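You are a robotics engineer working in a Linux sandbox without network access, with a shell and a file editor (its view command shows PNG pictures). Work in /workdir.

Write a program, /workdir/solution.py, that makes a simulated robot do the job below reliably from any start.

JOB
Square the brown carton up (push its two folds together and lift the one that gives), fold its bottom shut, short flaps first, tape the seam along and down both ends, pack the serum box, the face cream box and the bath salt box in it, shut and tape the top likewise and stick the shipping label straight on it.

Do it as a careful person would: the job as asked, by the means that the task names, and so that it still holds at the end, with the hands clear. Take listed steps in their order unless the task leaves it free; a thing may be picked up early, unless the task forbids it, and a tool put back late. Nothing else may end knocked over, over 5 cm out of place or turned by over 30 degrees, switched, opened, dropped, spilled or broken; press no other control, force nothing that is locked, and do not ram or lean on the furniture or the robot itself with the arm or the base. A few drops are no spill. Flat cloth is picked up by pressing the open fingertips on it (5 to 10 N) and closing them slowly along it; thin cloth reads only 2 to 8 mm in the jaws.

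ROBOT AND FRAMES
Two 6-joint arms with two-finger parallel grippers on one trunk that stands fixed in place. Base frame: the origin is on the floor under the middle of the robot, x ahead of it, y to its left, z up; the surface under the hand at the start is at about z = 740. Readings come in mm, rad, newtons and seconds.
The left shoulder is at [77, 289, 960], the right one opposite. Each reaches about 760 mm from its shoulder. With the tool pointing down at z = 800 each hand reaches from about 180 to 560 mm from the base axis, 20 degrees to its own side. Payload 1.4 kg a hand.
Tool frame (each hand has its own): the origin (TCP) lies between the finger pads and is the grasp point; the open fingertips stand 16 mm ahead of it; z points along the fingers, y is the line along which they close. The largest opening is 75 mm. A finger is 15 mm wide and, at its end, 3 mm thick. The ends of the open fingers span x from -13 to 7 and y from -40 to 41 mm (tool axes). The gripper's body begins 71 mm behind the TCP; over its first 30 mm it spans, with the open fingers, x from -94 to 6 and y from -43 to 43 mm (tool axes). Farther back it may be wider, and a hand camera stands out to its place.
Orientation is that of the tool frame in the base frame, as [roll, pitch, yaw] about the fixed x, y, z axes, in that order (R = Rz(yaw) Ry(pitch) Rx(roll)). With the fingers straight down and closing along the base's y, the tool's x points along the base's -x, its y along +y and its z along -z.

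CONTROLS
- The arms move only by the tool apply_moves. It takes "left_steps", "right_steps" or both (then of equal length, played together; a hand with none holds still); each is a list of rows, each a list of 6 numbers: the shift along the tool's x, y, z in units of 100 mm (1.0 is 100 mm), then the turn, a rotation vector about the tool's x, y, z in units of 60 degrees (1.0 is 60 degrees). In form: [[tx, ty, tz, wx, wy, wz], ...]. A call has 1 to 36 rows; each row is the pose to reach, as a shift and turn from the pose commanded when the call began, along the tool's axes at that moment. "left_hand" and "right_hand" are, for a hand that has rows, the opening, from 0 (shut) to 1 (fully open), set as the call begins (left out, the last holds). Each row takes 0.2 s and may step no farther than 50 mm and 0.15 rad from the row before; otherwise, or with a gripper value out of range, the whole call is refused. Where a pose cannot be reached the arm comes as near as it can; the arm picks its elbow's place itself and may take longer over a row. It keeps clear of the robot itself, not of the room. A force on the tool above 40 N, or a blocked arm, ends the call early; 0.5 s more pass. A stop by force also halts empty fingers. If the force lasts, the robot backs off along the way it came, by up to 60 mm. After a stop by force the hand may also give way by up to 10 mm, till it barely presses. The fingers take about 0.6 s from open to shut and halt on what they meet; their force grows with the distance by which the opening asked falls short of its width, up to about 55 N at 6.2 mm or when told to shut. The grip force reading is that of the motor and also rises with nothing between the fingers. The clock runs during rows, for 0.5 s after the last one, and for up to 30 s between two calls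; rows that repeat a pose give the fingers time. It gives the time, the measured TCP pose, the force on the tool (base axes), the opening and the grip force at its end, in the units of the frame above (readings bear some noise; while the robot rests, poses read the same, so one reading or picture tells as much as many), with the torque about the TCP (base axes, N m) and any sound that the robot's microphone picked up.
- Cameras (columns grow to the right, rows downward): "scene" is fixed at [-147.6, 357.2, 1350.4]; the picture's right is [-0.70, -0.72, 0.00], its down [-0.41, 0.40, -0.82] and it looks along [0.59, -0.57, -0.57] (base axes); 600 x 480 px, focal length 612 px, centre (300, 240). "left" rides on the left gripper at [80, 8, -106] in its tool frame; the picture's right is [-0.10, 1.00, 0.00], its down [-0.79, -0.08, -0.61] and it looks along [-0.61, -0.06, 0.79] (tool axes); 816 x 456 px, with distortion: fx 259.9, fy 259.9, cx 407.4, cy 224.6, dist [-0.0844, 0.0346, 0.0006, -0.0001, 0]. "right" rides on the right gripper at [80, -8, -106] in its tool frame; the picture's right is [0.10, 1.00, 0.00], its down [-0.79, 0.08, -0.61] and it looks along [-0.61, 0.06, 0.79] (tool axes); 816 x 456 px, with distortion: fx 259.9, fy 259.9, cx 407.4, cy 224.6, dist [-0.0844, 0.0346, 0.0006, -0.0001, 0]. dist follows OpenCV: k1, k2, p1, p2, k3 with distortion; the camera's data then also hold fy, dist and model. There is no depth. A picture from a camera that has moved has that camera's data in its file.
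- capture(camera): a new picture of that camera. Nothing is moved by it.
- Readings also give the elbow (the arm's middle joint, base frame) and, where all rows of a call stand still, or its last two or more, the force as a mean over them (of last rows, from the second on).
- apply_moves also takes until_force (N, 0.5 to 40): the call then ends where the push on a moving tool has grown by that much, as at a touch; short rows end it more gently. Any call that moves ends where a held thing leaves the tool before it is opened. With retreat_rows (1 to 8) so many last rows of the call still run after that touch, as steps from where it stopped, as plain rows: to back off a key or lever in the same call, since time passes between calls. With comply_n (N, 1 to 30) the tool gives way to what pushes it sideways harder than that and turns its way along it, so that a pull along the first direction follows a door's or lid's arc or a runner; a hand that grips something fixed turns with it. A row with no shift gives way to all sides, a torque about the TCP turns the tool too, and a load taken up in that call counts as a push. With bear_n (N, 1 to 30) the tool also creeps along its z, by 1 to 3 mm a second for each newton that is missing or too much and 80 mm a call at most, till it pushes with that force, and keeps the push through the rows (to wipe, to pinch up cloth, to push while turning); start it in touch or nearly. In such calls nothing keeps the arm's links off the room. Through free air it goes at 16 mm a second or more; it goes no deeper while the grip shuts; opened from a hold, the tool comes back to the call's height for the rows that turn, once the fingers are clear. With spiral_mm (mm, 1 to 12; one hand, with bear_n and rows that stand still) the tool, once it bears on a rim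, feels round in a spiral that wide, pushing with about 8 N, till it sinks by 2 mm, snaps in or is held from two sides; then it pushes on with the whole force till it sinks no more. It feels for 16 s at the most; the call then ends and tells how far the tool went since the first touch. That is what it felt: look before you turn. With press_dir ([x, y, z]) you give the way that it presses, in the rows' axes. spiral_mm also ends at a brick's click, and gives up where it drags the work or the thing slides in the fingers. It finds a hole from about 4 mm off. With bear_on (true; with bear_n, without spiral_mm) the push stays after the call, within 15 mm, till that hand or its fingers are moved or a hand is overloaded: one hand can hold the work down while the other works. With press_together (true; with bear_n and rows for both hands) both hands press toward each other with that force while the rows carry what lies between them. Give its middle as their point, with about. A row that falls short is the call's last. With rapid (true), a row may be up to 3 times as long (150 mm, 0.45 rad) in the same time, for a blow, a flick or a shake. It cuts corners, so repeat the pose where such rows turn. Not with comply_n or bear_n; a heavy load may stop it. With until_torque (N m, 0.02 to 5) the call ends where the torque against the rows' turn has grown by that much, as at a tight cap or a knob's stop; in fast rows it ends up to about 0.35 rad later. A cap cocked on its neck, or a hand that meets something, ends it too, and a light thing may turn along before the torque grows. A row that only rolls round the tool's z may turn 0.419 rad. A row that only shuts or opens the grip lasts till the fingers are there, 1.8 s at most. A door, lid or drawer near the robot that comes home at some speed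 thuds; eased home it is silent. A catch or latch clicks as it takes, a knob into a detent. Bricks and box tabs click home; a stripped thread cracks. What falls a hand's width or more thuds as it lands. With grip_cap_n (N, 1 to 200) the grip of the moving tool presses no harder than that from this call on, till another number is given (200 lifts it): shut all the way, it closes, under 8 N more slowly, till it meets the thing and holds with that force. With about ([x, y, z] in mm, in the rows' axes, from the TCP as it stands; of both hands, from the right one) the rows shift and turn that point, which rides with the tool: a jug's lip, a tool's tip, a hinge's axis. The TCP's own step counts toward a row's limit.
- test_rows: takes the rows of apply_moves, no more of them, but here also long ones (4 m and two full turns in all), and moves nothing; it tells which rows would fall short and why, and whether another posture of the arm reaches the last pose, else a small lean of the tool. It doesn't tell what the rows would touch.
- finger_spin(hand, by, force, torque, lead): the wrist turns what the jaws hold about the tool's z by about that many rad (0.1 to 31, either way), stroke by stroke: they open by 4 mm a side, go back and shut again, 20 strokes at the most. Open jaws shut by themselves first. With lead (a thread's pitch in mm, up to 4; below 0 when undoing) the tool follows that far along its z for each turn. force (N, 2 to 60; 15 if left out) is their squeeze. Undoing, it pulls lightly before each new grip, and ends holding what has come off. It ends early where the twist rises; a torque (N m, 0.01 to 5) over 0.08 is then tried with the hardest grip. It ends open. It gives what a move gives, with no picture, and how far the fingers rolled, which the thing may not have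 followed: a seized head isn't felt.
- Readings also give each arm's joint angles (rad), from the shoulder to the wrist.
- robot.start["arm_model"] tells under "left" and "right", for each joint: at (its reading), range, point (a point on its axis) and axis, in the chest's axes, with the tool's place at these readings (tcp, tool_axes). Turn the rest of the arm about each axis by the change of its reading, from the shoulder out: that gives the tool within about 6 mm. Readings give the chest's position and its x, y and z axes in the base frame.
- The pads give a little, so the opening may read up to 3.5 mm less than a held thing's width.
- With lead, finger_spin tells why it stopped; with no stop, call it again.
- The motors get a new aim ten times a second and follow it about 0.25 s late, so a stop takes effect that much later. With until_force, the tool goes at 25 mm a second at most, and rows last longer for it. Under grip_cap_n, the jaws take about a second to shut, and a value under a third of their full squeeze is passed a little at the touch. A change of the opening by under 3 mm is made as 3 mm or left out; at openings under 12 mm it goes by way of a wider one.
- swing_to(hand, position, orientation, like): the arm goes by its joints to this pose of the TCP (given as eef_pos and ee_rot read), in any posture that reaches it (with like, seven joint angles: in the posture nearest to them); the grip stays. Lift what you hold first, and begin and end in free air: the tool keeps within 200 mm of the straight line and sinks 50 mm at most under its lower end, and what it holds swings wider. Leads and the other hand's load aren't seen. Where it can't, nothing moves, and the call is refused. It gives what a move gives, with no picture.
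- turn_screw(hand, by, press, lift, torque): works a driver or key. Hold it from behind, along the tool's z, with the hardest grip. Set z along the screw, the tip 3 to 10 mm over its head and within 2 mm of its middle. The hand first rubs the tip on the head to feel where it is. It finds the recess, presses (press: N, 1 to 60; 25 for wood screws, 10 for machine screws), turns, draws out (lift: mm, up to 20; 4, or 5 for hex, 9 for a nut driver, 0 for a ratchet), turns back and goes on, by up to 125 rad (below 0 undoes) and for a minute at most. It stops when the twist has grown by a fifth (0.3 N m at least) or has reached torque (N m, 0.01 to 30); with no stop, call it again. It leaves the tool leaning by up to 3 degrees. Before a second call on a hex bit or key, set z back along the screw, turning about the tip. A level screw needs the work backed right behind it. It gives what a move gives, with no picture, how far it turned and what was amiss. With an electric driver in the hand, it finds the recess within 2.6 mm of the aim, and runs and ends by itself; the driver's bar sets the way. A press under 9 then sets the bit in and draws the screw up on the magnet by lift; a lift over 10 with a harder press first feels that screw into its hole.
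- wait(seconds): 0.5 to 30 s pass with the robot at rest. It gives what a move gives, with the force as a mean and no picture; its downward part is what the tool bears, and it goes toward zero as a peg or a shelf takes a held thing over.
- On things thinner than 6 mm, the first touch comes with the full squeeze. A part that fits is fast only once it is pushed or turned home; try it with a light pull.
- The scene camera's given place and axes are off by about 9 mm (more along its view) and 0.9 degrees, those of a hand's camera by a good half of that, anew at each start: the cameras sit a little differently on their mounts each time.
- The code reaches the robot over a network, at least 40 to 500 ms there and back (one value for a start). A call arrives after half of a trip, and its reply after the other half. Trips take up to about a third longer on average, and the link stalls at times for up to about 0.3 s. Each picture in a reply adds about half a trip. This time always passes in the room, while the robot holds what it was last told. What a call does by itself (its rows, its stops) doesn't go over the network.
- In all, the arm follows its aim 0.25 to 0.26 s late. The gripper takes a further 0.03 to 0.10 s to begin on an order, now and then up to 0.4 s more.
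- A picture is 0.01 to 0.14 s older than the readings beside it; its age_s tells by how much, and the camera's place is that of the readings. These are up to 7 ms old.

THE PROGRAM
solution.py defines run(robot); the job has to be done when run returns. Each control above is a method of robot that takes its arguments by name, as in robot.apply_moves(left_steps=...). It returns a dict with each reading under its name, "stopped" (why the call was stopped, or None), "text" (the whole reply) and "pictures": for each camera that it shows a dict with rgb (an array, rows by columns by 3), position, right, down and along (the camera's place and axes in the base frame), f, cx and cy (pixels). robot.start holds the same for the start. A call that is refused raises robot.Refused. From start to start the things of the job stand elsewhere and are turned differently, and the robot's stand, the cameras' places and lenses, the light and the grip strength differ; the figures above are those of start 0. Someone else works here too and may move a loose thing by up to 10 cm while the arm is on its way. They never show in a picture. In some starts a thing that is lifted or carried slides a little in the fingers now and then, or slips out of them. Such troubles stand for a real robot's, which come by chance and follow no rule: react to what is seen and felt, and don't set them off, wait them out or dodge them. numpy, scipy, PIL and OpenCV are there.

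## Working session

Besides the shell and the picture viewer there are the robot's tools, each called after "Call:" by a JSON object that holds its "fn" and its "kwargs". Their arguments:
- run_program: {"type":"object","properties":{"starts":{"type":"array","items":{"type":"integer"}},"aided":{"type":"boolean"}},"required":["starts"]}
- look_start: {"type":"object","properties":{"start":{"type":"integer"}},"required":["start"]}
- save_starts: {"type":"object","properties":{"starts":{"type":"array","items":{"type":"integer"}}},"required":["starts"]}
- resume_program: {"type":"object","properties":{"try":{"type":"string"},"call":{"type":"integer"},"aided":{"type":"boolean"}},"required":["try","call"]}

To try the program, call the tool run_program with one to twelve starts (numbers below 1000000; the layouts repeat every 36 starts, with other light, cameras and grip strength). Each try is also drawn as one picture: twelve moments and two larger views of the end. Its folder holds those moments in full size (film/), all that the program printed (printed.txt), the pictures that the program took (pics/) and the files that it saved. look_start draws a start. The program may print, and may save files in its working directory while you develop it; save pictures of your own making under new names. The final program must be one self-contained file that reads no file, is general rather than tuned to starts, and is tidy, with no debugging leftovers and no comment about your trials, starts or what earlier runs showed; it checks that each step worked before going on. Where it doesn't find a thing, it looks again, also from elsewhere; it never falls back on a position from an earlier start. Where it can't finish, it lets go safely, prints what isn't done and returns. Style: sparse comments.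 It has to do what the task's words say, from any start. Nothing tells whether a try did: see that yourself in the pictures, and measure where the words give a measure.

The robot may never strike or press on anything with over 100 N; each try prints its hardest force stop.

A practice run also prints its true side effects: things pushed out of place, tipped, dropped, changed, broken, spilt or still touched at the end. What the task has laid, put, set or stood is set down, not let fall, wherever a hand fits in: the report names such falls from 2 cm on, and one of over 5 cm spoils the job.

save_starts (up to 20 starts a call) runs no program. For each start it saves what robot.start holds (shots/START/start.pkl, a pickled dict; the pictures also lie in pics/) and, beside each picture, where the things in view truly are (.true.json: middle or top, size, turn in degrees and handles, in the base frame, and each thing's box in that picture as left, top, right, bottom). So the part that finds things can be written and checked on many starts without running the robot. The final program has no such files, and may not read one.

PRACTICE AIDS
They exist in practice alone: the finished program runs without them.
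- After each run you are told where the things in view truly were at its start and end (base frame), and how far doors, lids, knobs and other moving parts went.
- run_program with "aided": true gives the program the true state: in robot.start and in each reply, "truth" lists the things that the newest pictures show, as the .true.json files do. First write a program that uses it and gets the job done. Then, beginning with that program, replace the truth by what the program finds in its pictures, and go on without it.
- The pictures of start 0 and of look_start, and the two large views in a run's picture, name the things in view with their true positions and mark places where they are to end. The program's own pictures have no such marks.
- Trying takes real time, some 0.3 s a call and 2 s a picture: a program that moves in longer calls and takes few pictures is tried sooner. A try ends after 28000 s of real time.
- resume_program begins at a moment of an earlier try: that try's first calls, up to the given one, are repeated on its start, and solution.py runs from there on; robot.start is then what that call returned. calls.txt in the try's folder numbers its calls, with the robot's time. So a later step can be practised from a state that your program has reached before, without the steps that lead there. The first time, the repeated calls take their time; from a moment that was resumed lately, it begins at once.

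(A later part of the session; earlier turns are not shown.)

View /workdir/w/a.png

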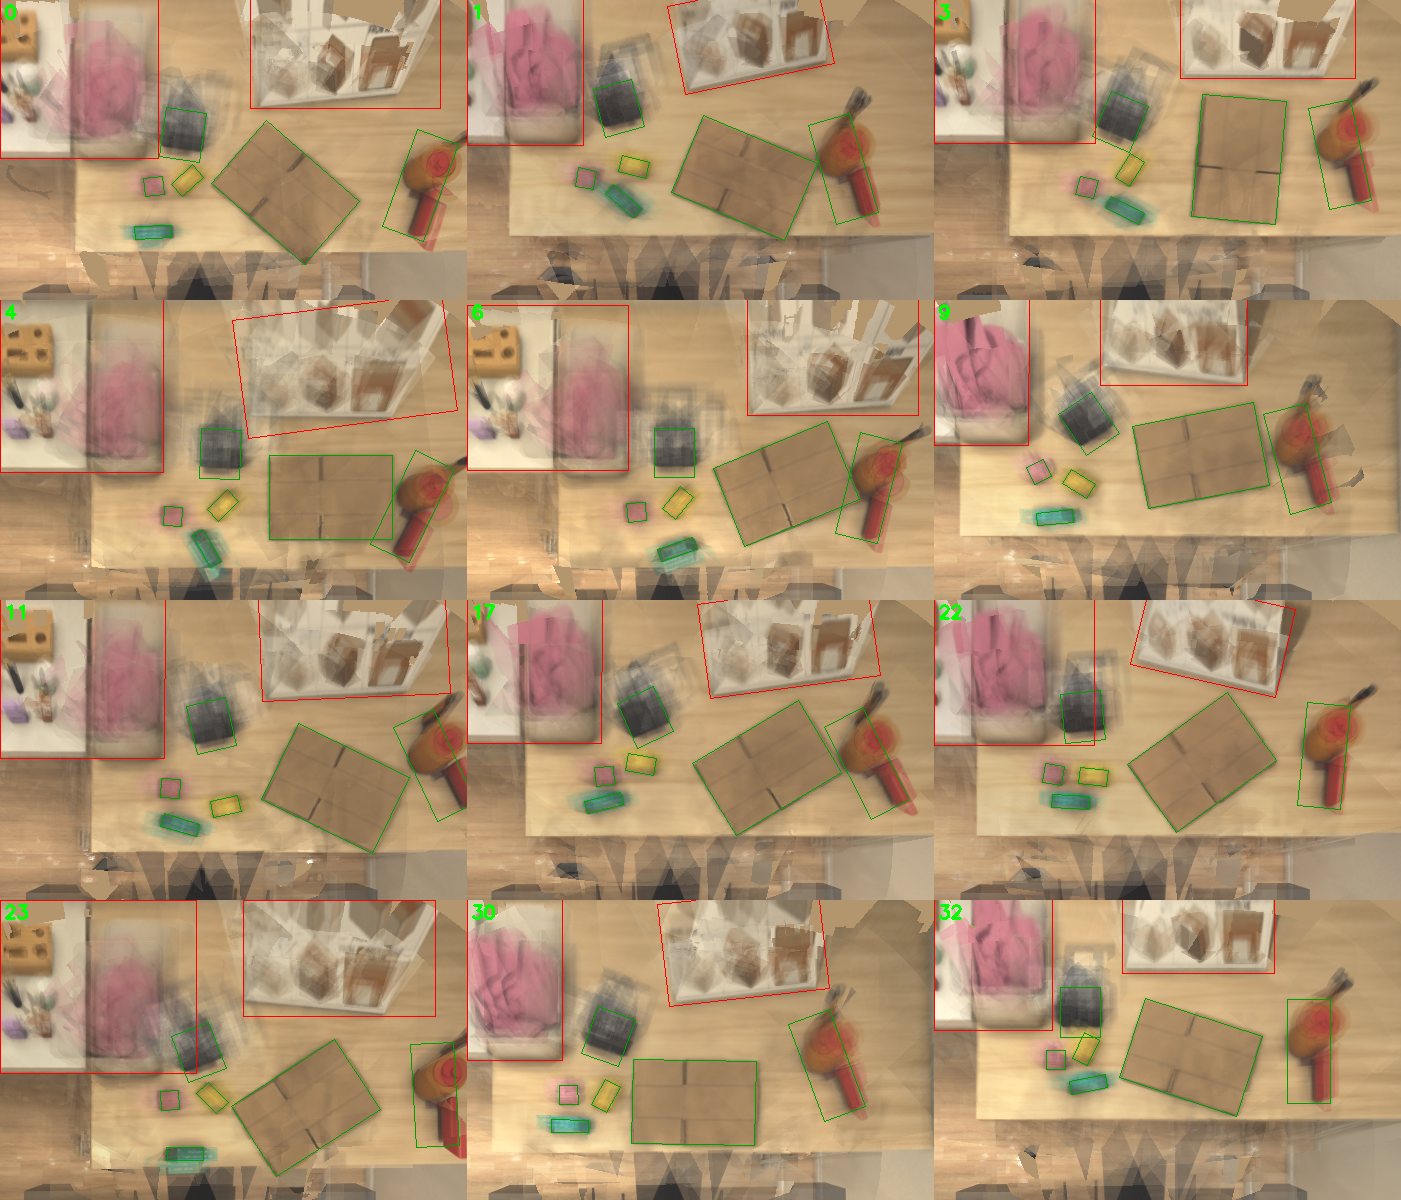

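```bash
cd /workdir; ls; wc -l lib/*
```

```text
lib
pics
runs
shots
solution.py
src
start0
w
      0 lib/__pycache__
    194 lib/a_geom.py
    197 lib/b2_cam.py
    245 lib/b3_find.py
    222 lib/b_motion.py
    224 lib/c_flaps.py
    110 lib/d_tape.py
     81 lib/dev.py
     17 lib/e_look.py
    112 lib/f_turn.py
    125 lib/g_pack.py
   1527 total
```

```bash
cd /workdir; cat lib/a_geom.py lib/b_motion.py
```

```text
import copy
import itertools

import cv2
import numpy as np
from scipy.optimize import least_squares
from scipy.spatial.transform import Rotation

HANDS = ("left", "right")
OTHER = {"left": "right", "right": "left"}
SIDE = {"left": 1.0, "right": -1.0}
X, Y, Z = np.eye(3)
TABLE = 740.0


# ---------------------------------------------------------------- geometry

def unit(v):
    v = np.asarray(v, float)
    return v / np.linalg.norm(v, axis=-1, keepdims=True)


def dot(a, b):
    return (a * b).sum(-1)


def rot(axis, deg):
    v = unit(axis) * np.radians(np.asarray(deg, float))[..., None]
    return Rotation.from_rotvec(v.reshape(-1, 3)).as_matrix().reshape(v.shape[:-1] + (3, 3))


def rotvec(R):
    return Rotation.from_matrix(R.reshape(-1, 3, 3)).as_rotvec().reshape(R.shape[:-1])


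def pose(p=(0, 0, 0), R=np.eye(3)):
    p, R = np.asarray(p, float), np.asarray(R, float)
    T = np.zeros(np.broadcast_shapes(p.shape[:-1], R.shape[:-2]) + (4, 4))
    T[..., :3, :3], T[..., :3, 3], T[..., 3, 3] = R, p, 1.0
    return T


def inv(T):
    return np.linalg.inv(T)


def put(T, pts):
    return np.asarray(pts, float) @ T[:3, :3].T + T[:3, 3]


def spun(R, v):
    return (R[..., :3, :3] @ np.asarray(v, float)[..., None])[..., 0]


def frame(z, x):
    """Axes with the given z, and x as near to the given one as can be."""
    z = unit(z)
    x = unit(x - z * dot(np.asarray(x, float), z)[..., None])
    z = np.broadcast_to(z, x.shape)
    return np.stack([x, np.cross(z, x), z], -1)


def heading(deg):
    a = np.radians(deg)
    return np.stack([np.cos(a), np.sin(a), 0.0 * a], -1)


def bearing(v):
    return float(np.degrees(np.arctan2(v[1], v[0])))


def wrap(deg, period=360.0):
    return (deg + period / 2) % period - period / 2


def shifted(T, d):
    return pose(T[..., :3, 3] + d, T[..., :3, :3])


def blend(A, B, s):
    R = A[:3, :3] @ Rotation.from_rotvec(s * rotvec(A[:3, :3].T @ B[:3, :3])).as_matrix()
    return pose(A[:3, 3] + s * (B[:3, 3] - A[:3, 3]), R)


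def apart(A, B):
    """Distance and angle between poses."""
    cos = ((A[..., :3, :3] * B[..., :3, :3]).sum((-1, -2)) - 1) / 2
    return np.linalg.norm(B[..., :3, 3] - A[..., :3, 3], axis=-1), np.arccos(np.clip(cos, -1, 1))


def orientations(axis, upto, step=12, rolls=20):
    """Tool orientations whose fingers lie within upto degrees of axis."""
    F = frame(axis, np.array([-1.0, 0.013, -0.7]))
    zs = [F[:, 2]]
    for t in np.radians(np.arange(step, upto + 1, step)):
        a = np.linspace(0, 2 * np.pi, max(4, int(2 * np.pi * np.sin(t) / np.radians(step))), endpoint=False)
        zs += list(np.c_[np.sin(t) * np.cos(a), np.sin(t) * np.sin(a), np.full(len(a), np.cos(t))] @ F.T)
    return (frame(np.array(zs), F[:, 0] + 0.01)[:, None] @ rot(Z, np.arange(0, 360, rolls))).reshape(-1, 3, 3)


# ---------------------------------------------------------------- the arm

Q_LO = np.array([-2.583, -1.536, 0.035, -1.536, 0.035, -2.059])
Q_HI = np.array([3.019, 2.059, 3.054, 1.536, 3.107, 2.059])
UPPER, FORE, FORE_BEND = 264.0, float(np.hypot(245.0, 60.0)), float(np.arctan2(60.0, 245.0))
WRIST, HAND_LEN, HAND_OFF = 74.0, 166.3, 44.0
TIP = np.array([1.0, 0.0, 16.0])
TIP_CORNERS = np.array([[x, y, 16.0] for x in (7, -5) for y in (2, -2)])


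def root(hand):
    return np.array([60.0, 300.0 * SIDE[hand], 960.0])


def links(hand, q):
    """Points on the six joint axes, the axes, and the tool's pose."""
    s = SIDE[hand]
    q1, q2, q3, q4, q5, q6 = (np.asarray(q)[..., i, None] for i in range(6))
    e = np.cos(q1) * X - s * np.sin(q1) * Y
    n = np.cos(q1) * Y + s * np.sin(q1) * X
    along = lambda a: np.sin(a) * e + np.cos(a) * Z
    shoulder = root(hand) + 20.0 * e
    elbow = shoulder + UPPER * along(q2)
    wrist = elbow + FORE * along(q2 + q3 - FORE_BEND)
    d = along(q2 + q3 + q4)
    centre = wrist + WRIST * d
    b = s * (q5 - np.pi / 2)
    z, y0 = np.cos(b) * d + np.sin(b) * n, np.cos(b) * n - np.sin(b) * d
    k = np.cross(n, d)
    x = np.cos(q6) * k - s * np.sin(q6) * y0
    T = pose(centre + HAND_LEN * z + HAND_OFF * x, np.stack([x, np.cross(z, x), z], -1))
    points = np.stack([root(hand) + 0 * e, shoulder, elbow, wrist, centre, centre], -2)
    return points, np.stack([-s * Z + 0 * e, n, n, n, -s * k, -s * z], -2), T


def fk(hand, q):
    return links(hand, q)[2]


def ik(hand, T):
    """Joint angles for a tool pose, and the reach to spare in units of 100 mm."""
    s = SIDE[hand]
    x, z = T[..., :3, 0], T[..., :3, 2]
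    v = T[..., :3, 3] - HAND_LEN * z - HAND_OFF * x - root(hand)
    yaw = np.arctan2(v[..., 1], v[..., 0])
    e, n = heading(np.degrees(yaw)), heading(np.degrees(yaw) + 90)
    b = np.arcsin(np.clip(dot(z, n), -1, 1))
    a4 = np.arctan2(dot(z, e), z[..., 2]) % (2 * np.pi)
    d = np.sin(a4)[..., None] * e + np.cos(a4)[..., None] * Z
    r, h = dot(v, e) - 20.0 - WRIST * np.sin(a4), v[..., 2] - WRIST * np.cos(a4)
    reach = np.hypot(r, h)
    bend = np.arccos(np.clip((reach ** 2 - UPPER ** 2 - FORE ** 2) / (2 * UPPER * FORE), -1, 1))
    q2 = np.arctan2(r, h) - np.arctan2(FORE * np.sin(bend), UPPER + FORE * np.cos(bend))
    q3 = bend + FORE_BEND
    y0 = np.cos(b)[..., None] * n - np.sin(b)[..., None] * d
    roll = np.arctan2(dot(x, y0), dot(x, np.cross(y0, z)))
    return np.stack([-s * yaw, q2, q3, a4 - q2 - q3, np.pi / 2 + s * b, -s * roll], -1), (UPPER + FORE - 4.0 - reach) / 100.0


def hand_balls(opening):
    """Spheres (x, y, z, radius) round the hand in its tool frame; the first four are the fingertips."""
    finger = [(7, 2, 16), (-5, 2, 16), (7, 6, -10), (-22, 6, -10), (8, 15, -32), (-42, 15, -28), (-66, 20, -39),
              (-92, 24, -45), (8, 25, -60), (-42, 25, -60), (-92, 24, -65)]
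    balls = [(x, s * (opening / 2 + y), z, 0) for x, y, z in finger for s in (-1, 1)]
    balls += [(x, y, -85, 15) for x in (-8, -44, -80) for y in (-32, 0, 32)]
    balls += [(-44, 0, -120, 36), (-44, 0, -166, 46), (85, 0, -122, 24), (50, 0, -125, 9), (20, 0, -125, 9)]
    return np.array(balls, float)


def box(p, R, half):
    return pose(p, R), np.asarray(half, float)


def box_gap(balls, T, half):
    d = np.abs((balls[..., :3] - T[:3, 3].astype(np.float32)) @ T[:3, :3].astype(np.float32)) - half.astype(np.float32)
    out = np.maximum(d, 0)
    return np.sqrt(np.einsum("...i,...i", out, out)) + np.minimum(np.maximum(np.maximum(d[..., 0], d[..., 1]), d[..., 2]), 0) - balls[..., 3]


def clearance(balls, boxes):
    gap = np.full(balls.shape[:-2], 200.0)
    for T, half in boxes:
        gap = np.minimum(gap, box_gap(balls, T, half).min(-1))
    return gap


def ball_gap(A, B):
    a, b = A[..., :3] - np.float32([400, 0, 900]), B[..., :3] - np.float32([400, 0, 900])
    d2 = dot(a, a)[..., :, None] + dot(b, b)[..., None, :] - 2 * a @ np.swapaxes(b, -1, -2)
    return (np.sqrt(np.maximum(d2, 0)) - A[..., :, None, 3] - B[..., None, :, 3]).min((-1, -2))


TRUNK = [box([0, 0, 700], np.eye(3), [135, 360, 200])] + [box([60, y, 950], np.eye(3), [60, 60, 60]) for y in (-300, 300)]
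TOP = [box([600, 0, TABLE - 50], np.eye(3), [450, 1200, 50])]
from a_geom import *


# ---------------------------------------------------------------- moving

STIFFNESS = np.array([80.0, 80, 80, 10, 10, 10])
STICTION = np.array([.005, .012, .011, .010, .008, .007])
NO_FORCE = np.zeros(3)


class Failed(Exception):
    pass


class Stopped(Failed):
    pass


class Arm:
    """One arm: its calibration, what it was told, and what it holds."""

    def __init__(self, hand):
        self.hand = hand
        self.base, self.offset, self.mount = np.eye(4), np.zeros(6), np.eye(4)
        self.q = self.read = self.command = self.aim = None
        self.opening = self.width = 75.0
        self.push, self.play = NO_FORCE, np.zeros(6)
        self.wood = np.zeros(3, np.float32)
        self.release()

    lever = NO_FORCE

    def hold(self, balls, weight=0.0, centre=NO_FORCE, lever=NO_FORCE):
        self.held, self.weight, self.centre, self.lever = balls, weight, centre, lever

    def release(self):
        self.hold(np.zeros((0, 4)))

    def tool(self, q):
        return self.base @ fk(self.hand, q + self.offset)

    @property
    def at(self):
        return self.tool(self.q)

    @property
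    def goal(self):
        return self.tool(self.aim)

    def solve(self, T):
        """Joint readings for a true tool pose, and their least distance to a limit."""
        q, spare = ik(self.hand, inv(self.base) @ T)
        q = q - self.offset
        return q, np.minimum(np.minimum(q - Q_LO, Q_HI - q).min(-1), 3 * spare)

    def balls(self, q, opening=None, held=True):
        """Spheres round the hand, what it holds and, last of all, five along the forearm."""
        points, _, T = links(self.hand, q + self.offset)
        B = hand_balls(self.width if opening is None else opening)
        B = np.r_[B, self.held] if held else B
        k = np.linspace(0, 1, 5)[:, None]
        P = np.concatenate([B[:, :3] @ np.swapaxes(T[..., :3, :3], -1, -2) + T[..., None, :3, 3],
                            points[..., 3:4, :] * (1 - k) + points[..., 2:3, :] * k], -2)
        radii = np.broadcast_to(np.r_[B[:, 3], 46, 38, 38, 45, 55][:, None], P.shape[:-1] + (1,))
        return np.concatenate([put(self.base, P), radii], -1).astype(np.float32)

    def lag(self, q, force):
        """How far the soft joints give under a force of the tool and the weight that it carries."""
        points, axes, T = links(self.hand, q)
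        torque = np.cross(axes, (put(T, self.lever) - points) / 1000) @ force
        return (torque + self.weight * np.cross(axes, (put(T, self.centre) - points) / 1000)[:, 2]) / STIFFNESS

    def order(self, q, force):
        self.play = np.clip(self.play + 1.5 * (q - self.aim), -STICTION, STICTION)
        self.aim, self.push = q, force
        return fk(self.hand, np.clip(q + self.play + self.lag(q, force), Q_LO + .01, Q_HI - .01))

    def exerted(self):
        """The force of the tool, by how far the joints trail their command."""
        idle = self.lag(self.q, NO_FORCE)
        J = np.array([self.lag(self.q, e) - idle for e in np.eye(3)]).T
        return np.linalg.lstsq(J, ik(self.hand, self.command)[0] - self.q - self.play - idle, rcond=None)[0]


class Mover:
    heard = ""

    def __init__(self, robot):
        self.robot = robot
        self.arms = {h: Arm(h) for h in HANDS}
        self.left, self.right = self.arms["left"], self.arms["right"]
        self.rng = np.random.default_rng(0)
        self.note(robot.start)
        for arm in self.arms.values():
            arm.command, arm.aim = arm.read, arm.q

    def note(self, reply):
        for h, arm in self.arms.items():
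            if h + "_eef_pos" in reply:
                arm.read = pose(reply[h + "_eef_pos"], Rotation.from_euler("xyz", reply[h + "_ee_rot"]).as_matrix())
                arm.q, arm.opening = np.delete(reply[h + "_joint angles"], 2), reply[h + "_opening"]
        return reply

    def call(self, name, **args):
        return self.note(getattr(self.robot, name)(**args))

    def play(self, paths, grips=None, hold=0, fast=False, **options):
        """Runs lists of (joint readings, force) as rows."""
        grips = grips or {}
        paths = {h: paths.get(h) or [(self.arms[h].aim, self.arms[h].push)] for h in {*paths, *grips}}
        count = max(map(len, paths.values())) + hold
        raw = {h: [self.arms[h].command] + [self.arms[h].order(*p[min(i, len(p) - 1)]) for i in range(count)]
               for h, p in paths.items()}
        limit = np.array([49.0, 0.148]) * (3 if fast else 1)
        rows = {h: [] for h in raw}
        for i in range(count):
            parts = int(max(np.max(apart(p[i], p[i + 1]) / limit) for p in raw.values())) + 1
            for h, p in raw.items():
                rows[h] += [blend(p[i], p[i + 1], (j + 1) / parts) for j in range(parts)]
        if fast:
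            options["rapid"] = True
        for first in range(0, len(next(iter(rows.values()))), 36):
            args = dict(options)
            for h, p in rows.items():
                arm, part = self.arms[h], p[first:first + 36]
                D = inv(arm.command) @ np.array(part)
                args[h + "_steps"] = np.c_[D[:, :3, 3] / 100, rotvec(D[:, :3, :3]) / (np.pi / 3)].tolist()
                arm.command = part[-1]
                if h in grips and not first:
                    args[h + "_hand"], arm.width = grips[h] / 75.0, grips[h]
            reply = self.call("apply_moves", **args)
            if reply["stopped"] or "out of reach" in reply["text"]:
                for h in rows:
                    self.settle(self.arms[h])
                raise Stopped(reply["stopped"] or "a pose is out of reach")
            self.heard += "".join(line for line in reply["text"].splitlines() if line.startswith("heard"))

    def settle(self, arm):
        """After a call that was cut short, sets the arm's command to where it stands."""
        arm.command, arm.aim, arm.push, arm.play = arm.read, arm.q, NO_FORCE, np.zeros(6)
        try:
            self.call("swing_to", hand=arm.hand, position=arm.read[:3, 3].tolist(), like=np.insert(arm.q, 2, 0.0).tolist(),
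                      orientation=Rotation.from_matrix(arm.read[:3, :3]).as_euler("xyz").tolist())
        except self.robot.Refused:
            pass

    def go(self, mm=35.0, rad=0.12, rows=1, grips=None, hold=0, options=None, **goals):
        """Straight moves, in step for both hands, through lists of poses or of (pose, force)."""
        legs = {}
        for h, G in goals.items():
            G = [g if isinstance(g, tuple) else (g, NO_FORCE) for g in (G if isinstance(G, list) else [G])]
            legs[h] = [(self.arms[h].goal, self.arms[h].push)] + G
        paths = {h: [] for h in legs}
        for i in range(max(map(len, legs.values()), default=1) - 1):
            moving = {h: L[i:i + 2] for h, L in legs.items() if i + 1 < len(L)}
            n = max([rows] + [int(np.ceil(np.max(apart(a[0], b[0]) / np.array([mm, rad])))) for a, b in moving.values()])
            for h, ((A, f), (B, g)) in moving.items():
                for s in np.arange(1, n + 1) / n:
                    paths[h].append((self.arms[h].solve(blend(A, B, s))[0], f + (g - f) * s))
        self.play(paths, grips, hold, **(options or {}))

    def curve(self, arm, goal, boxes, other, opening, margin=25.0):
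        """A joint-space curve to goal that keeps off the boxes and the other arm, and how badly it fails to."""
        s = np.linspace(0, 1, 25)[:, None]
        line, bows = arm.aim + s * (goal - arm.aim), np.c_[3 * s * (1 - s) ** 2, 3 * s * s * (1 - s)]

        def gaps(Q):
            B = arm.balls(Q, opening)
            gap = np.minimum(clearance(B, boxes), clearance(B[..., :-3, :], TRUNK))
            return B, gap if other is None else np.minimum(gap, ball_gap(B, other) - 12)

        ends, end_gaps = gaps(line[[0, -1]])

        def cost(bend):
            Q = np.clip(line + bows @ bend, np.minimum(Q_LO + .05, line), np.maximum(Q_HI - .05, line))
            Q[..., 2] = np.maximum(Q[..., 2], np.minimum(0.55, line[:, 2]))
            B, gap = gaps(Q)
            away = [np.linalg.norm(B[..., ::6, :3] - e[::6, :3], axis=-1).min(-1) for e in ends]
            need = np.minimum(margin, np.minimum(end_gaps[0] + 0.15 * away[0], end_gaps[1] + 0.15 * away[1]) - 2)
            T = fk(arm.hand, Q)
            mm, rad = apart(T[..., 1:, :, :], T[..., :-1, :, :])
            short = np.maximum(need - gap, 0)
            return np.maximum(mm / 45, rad / 0.14).sum(-1) + short.sum(-1) + 2 * short.max(-1), short.max(-1), Q

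        best = [c[0] for c in cost(np.zeros((1, 2, 6)))]
        for attempt in range(4):
            if best[1] < 4 + 2 * attempt:
                break
            mean, spread = np.zeros((2, 6)), np.full((2, 6), 0.3 + 0.15 * attempt)
            for _ in range(7):
                bend = mean + spread * self.rng.standard_normal((40, 2, 6))
                bend[0] = mean
                total, short, Q = cost(bend)
                elite = np.argsort(total)[:6]
                mean, spread = bend[elite].mean(0), 0.5 * spread + 0.4 * bend[elite].std(0)
                if total[elite[0]] < best[0]:
                    best = [total[elite[0]], short[elite[0]], Q[elite[0]]]
        return best[2], best[1]

    def travel(self, boxes, grips=None, speed=1.0, **goals):
        """Free moves round the obstacles, of both hands at once where they can pass each other."""
        grips = grips or {}
        wide = {h: max(arm.width, grips.get(h, 0)) for h, arm in self.arms.items()}
        goal = {h: self.arms[h].solve(T)[0] for h, T in goals.items()}
        shape = lambda h, q: self.arms[h].balls(q, wide[h])
        if len(goal) == 2:
            plan = {h: self.curve(self.arms[h], goal[h], boxes, None, wide[h]) for h in HANDS}
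            gap = ball_gap(*(shape(h, plan[h][0]) for h in HANDS))
            if gap.min() < min(35, gap[0] - 2, gap[-1] - 2):
                first = max(HANDS, key=lambda h: ball_gap(shape(h, plan[h][0]), shape(OTHER[h], self.arms[OTHER[h]].aim)).min())
                for h in (first, OTHER[first]):
                    self.travel(boxes, {k: v for k, v in grips.items() if k == h}, speed, **{h: goals[h]})
                return
        else:
            plan = {h: self.curve(self.arms[h], goal[h], boxes, shape(OTHER[h], self.arms[OTHER[h]].aim), wide[h]) for h in goal}
        if max(short for _, short in plan.values()) > 18:
            raise Failed("no free way for the arm")
        steps = [apart(T[1:], T[:-1]) for T in (fk(h, Q) for h, (Q, _) in plan.items())]
        time = np.r_[0, np.cumsum(np.max([np.maximum(mm / 45, rad / 0.135) for mm, rad in steps], 0) / speed + 1e-6)]
        when = np.linspace(0, time[-1], int(time[-1]) + 2)[1:]
        paths = {h: [(q, NO_FORCE) for q in np.array([np.interp(when, time, c) for c in Q.T]).T] for h, (Q, _) in plan.items()}
        self.play(paths, grips, fast=speed > 1)
```

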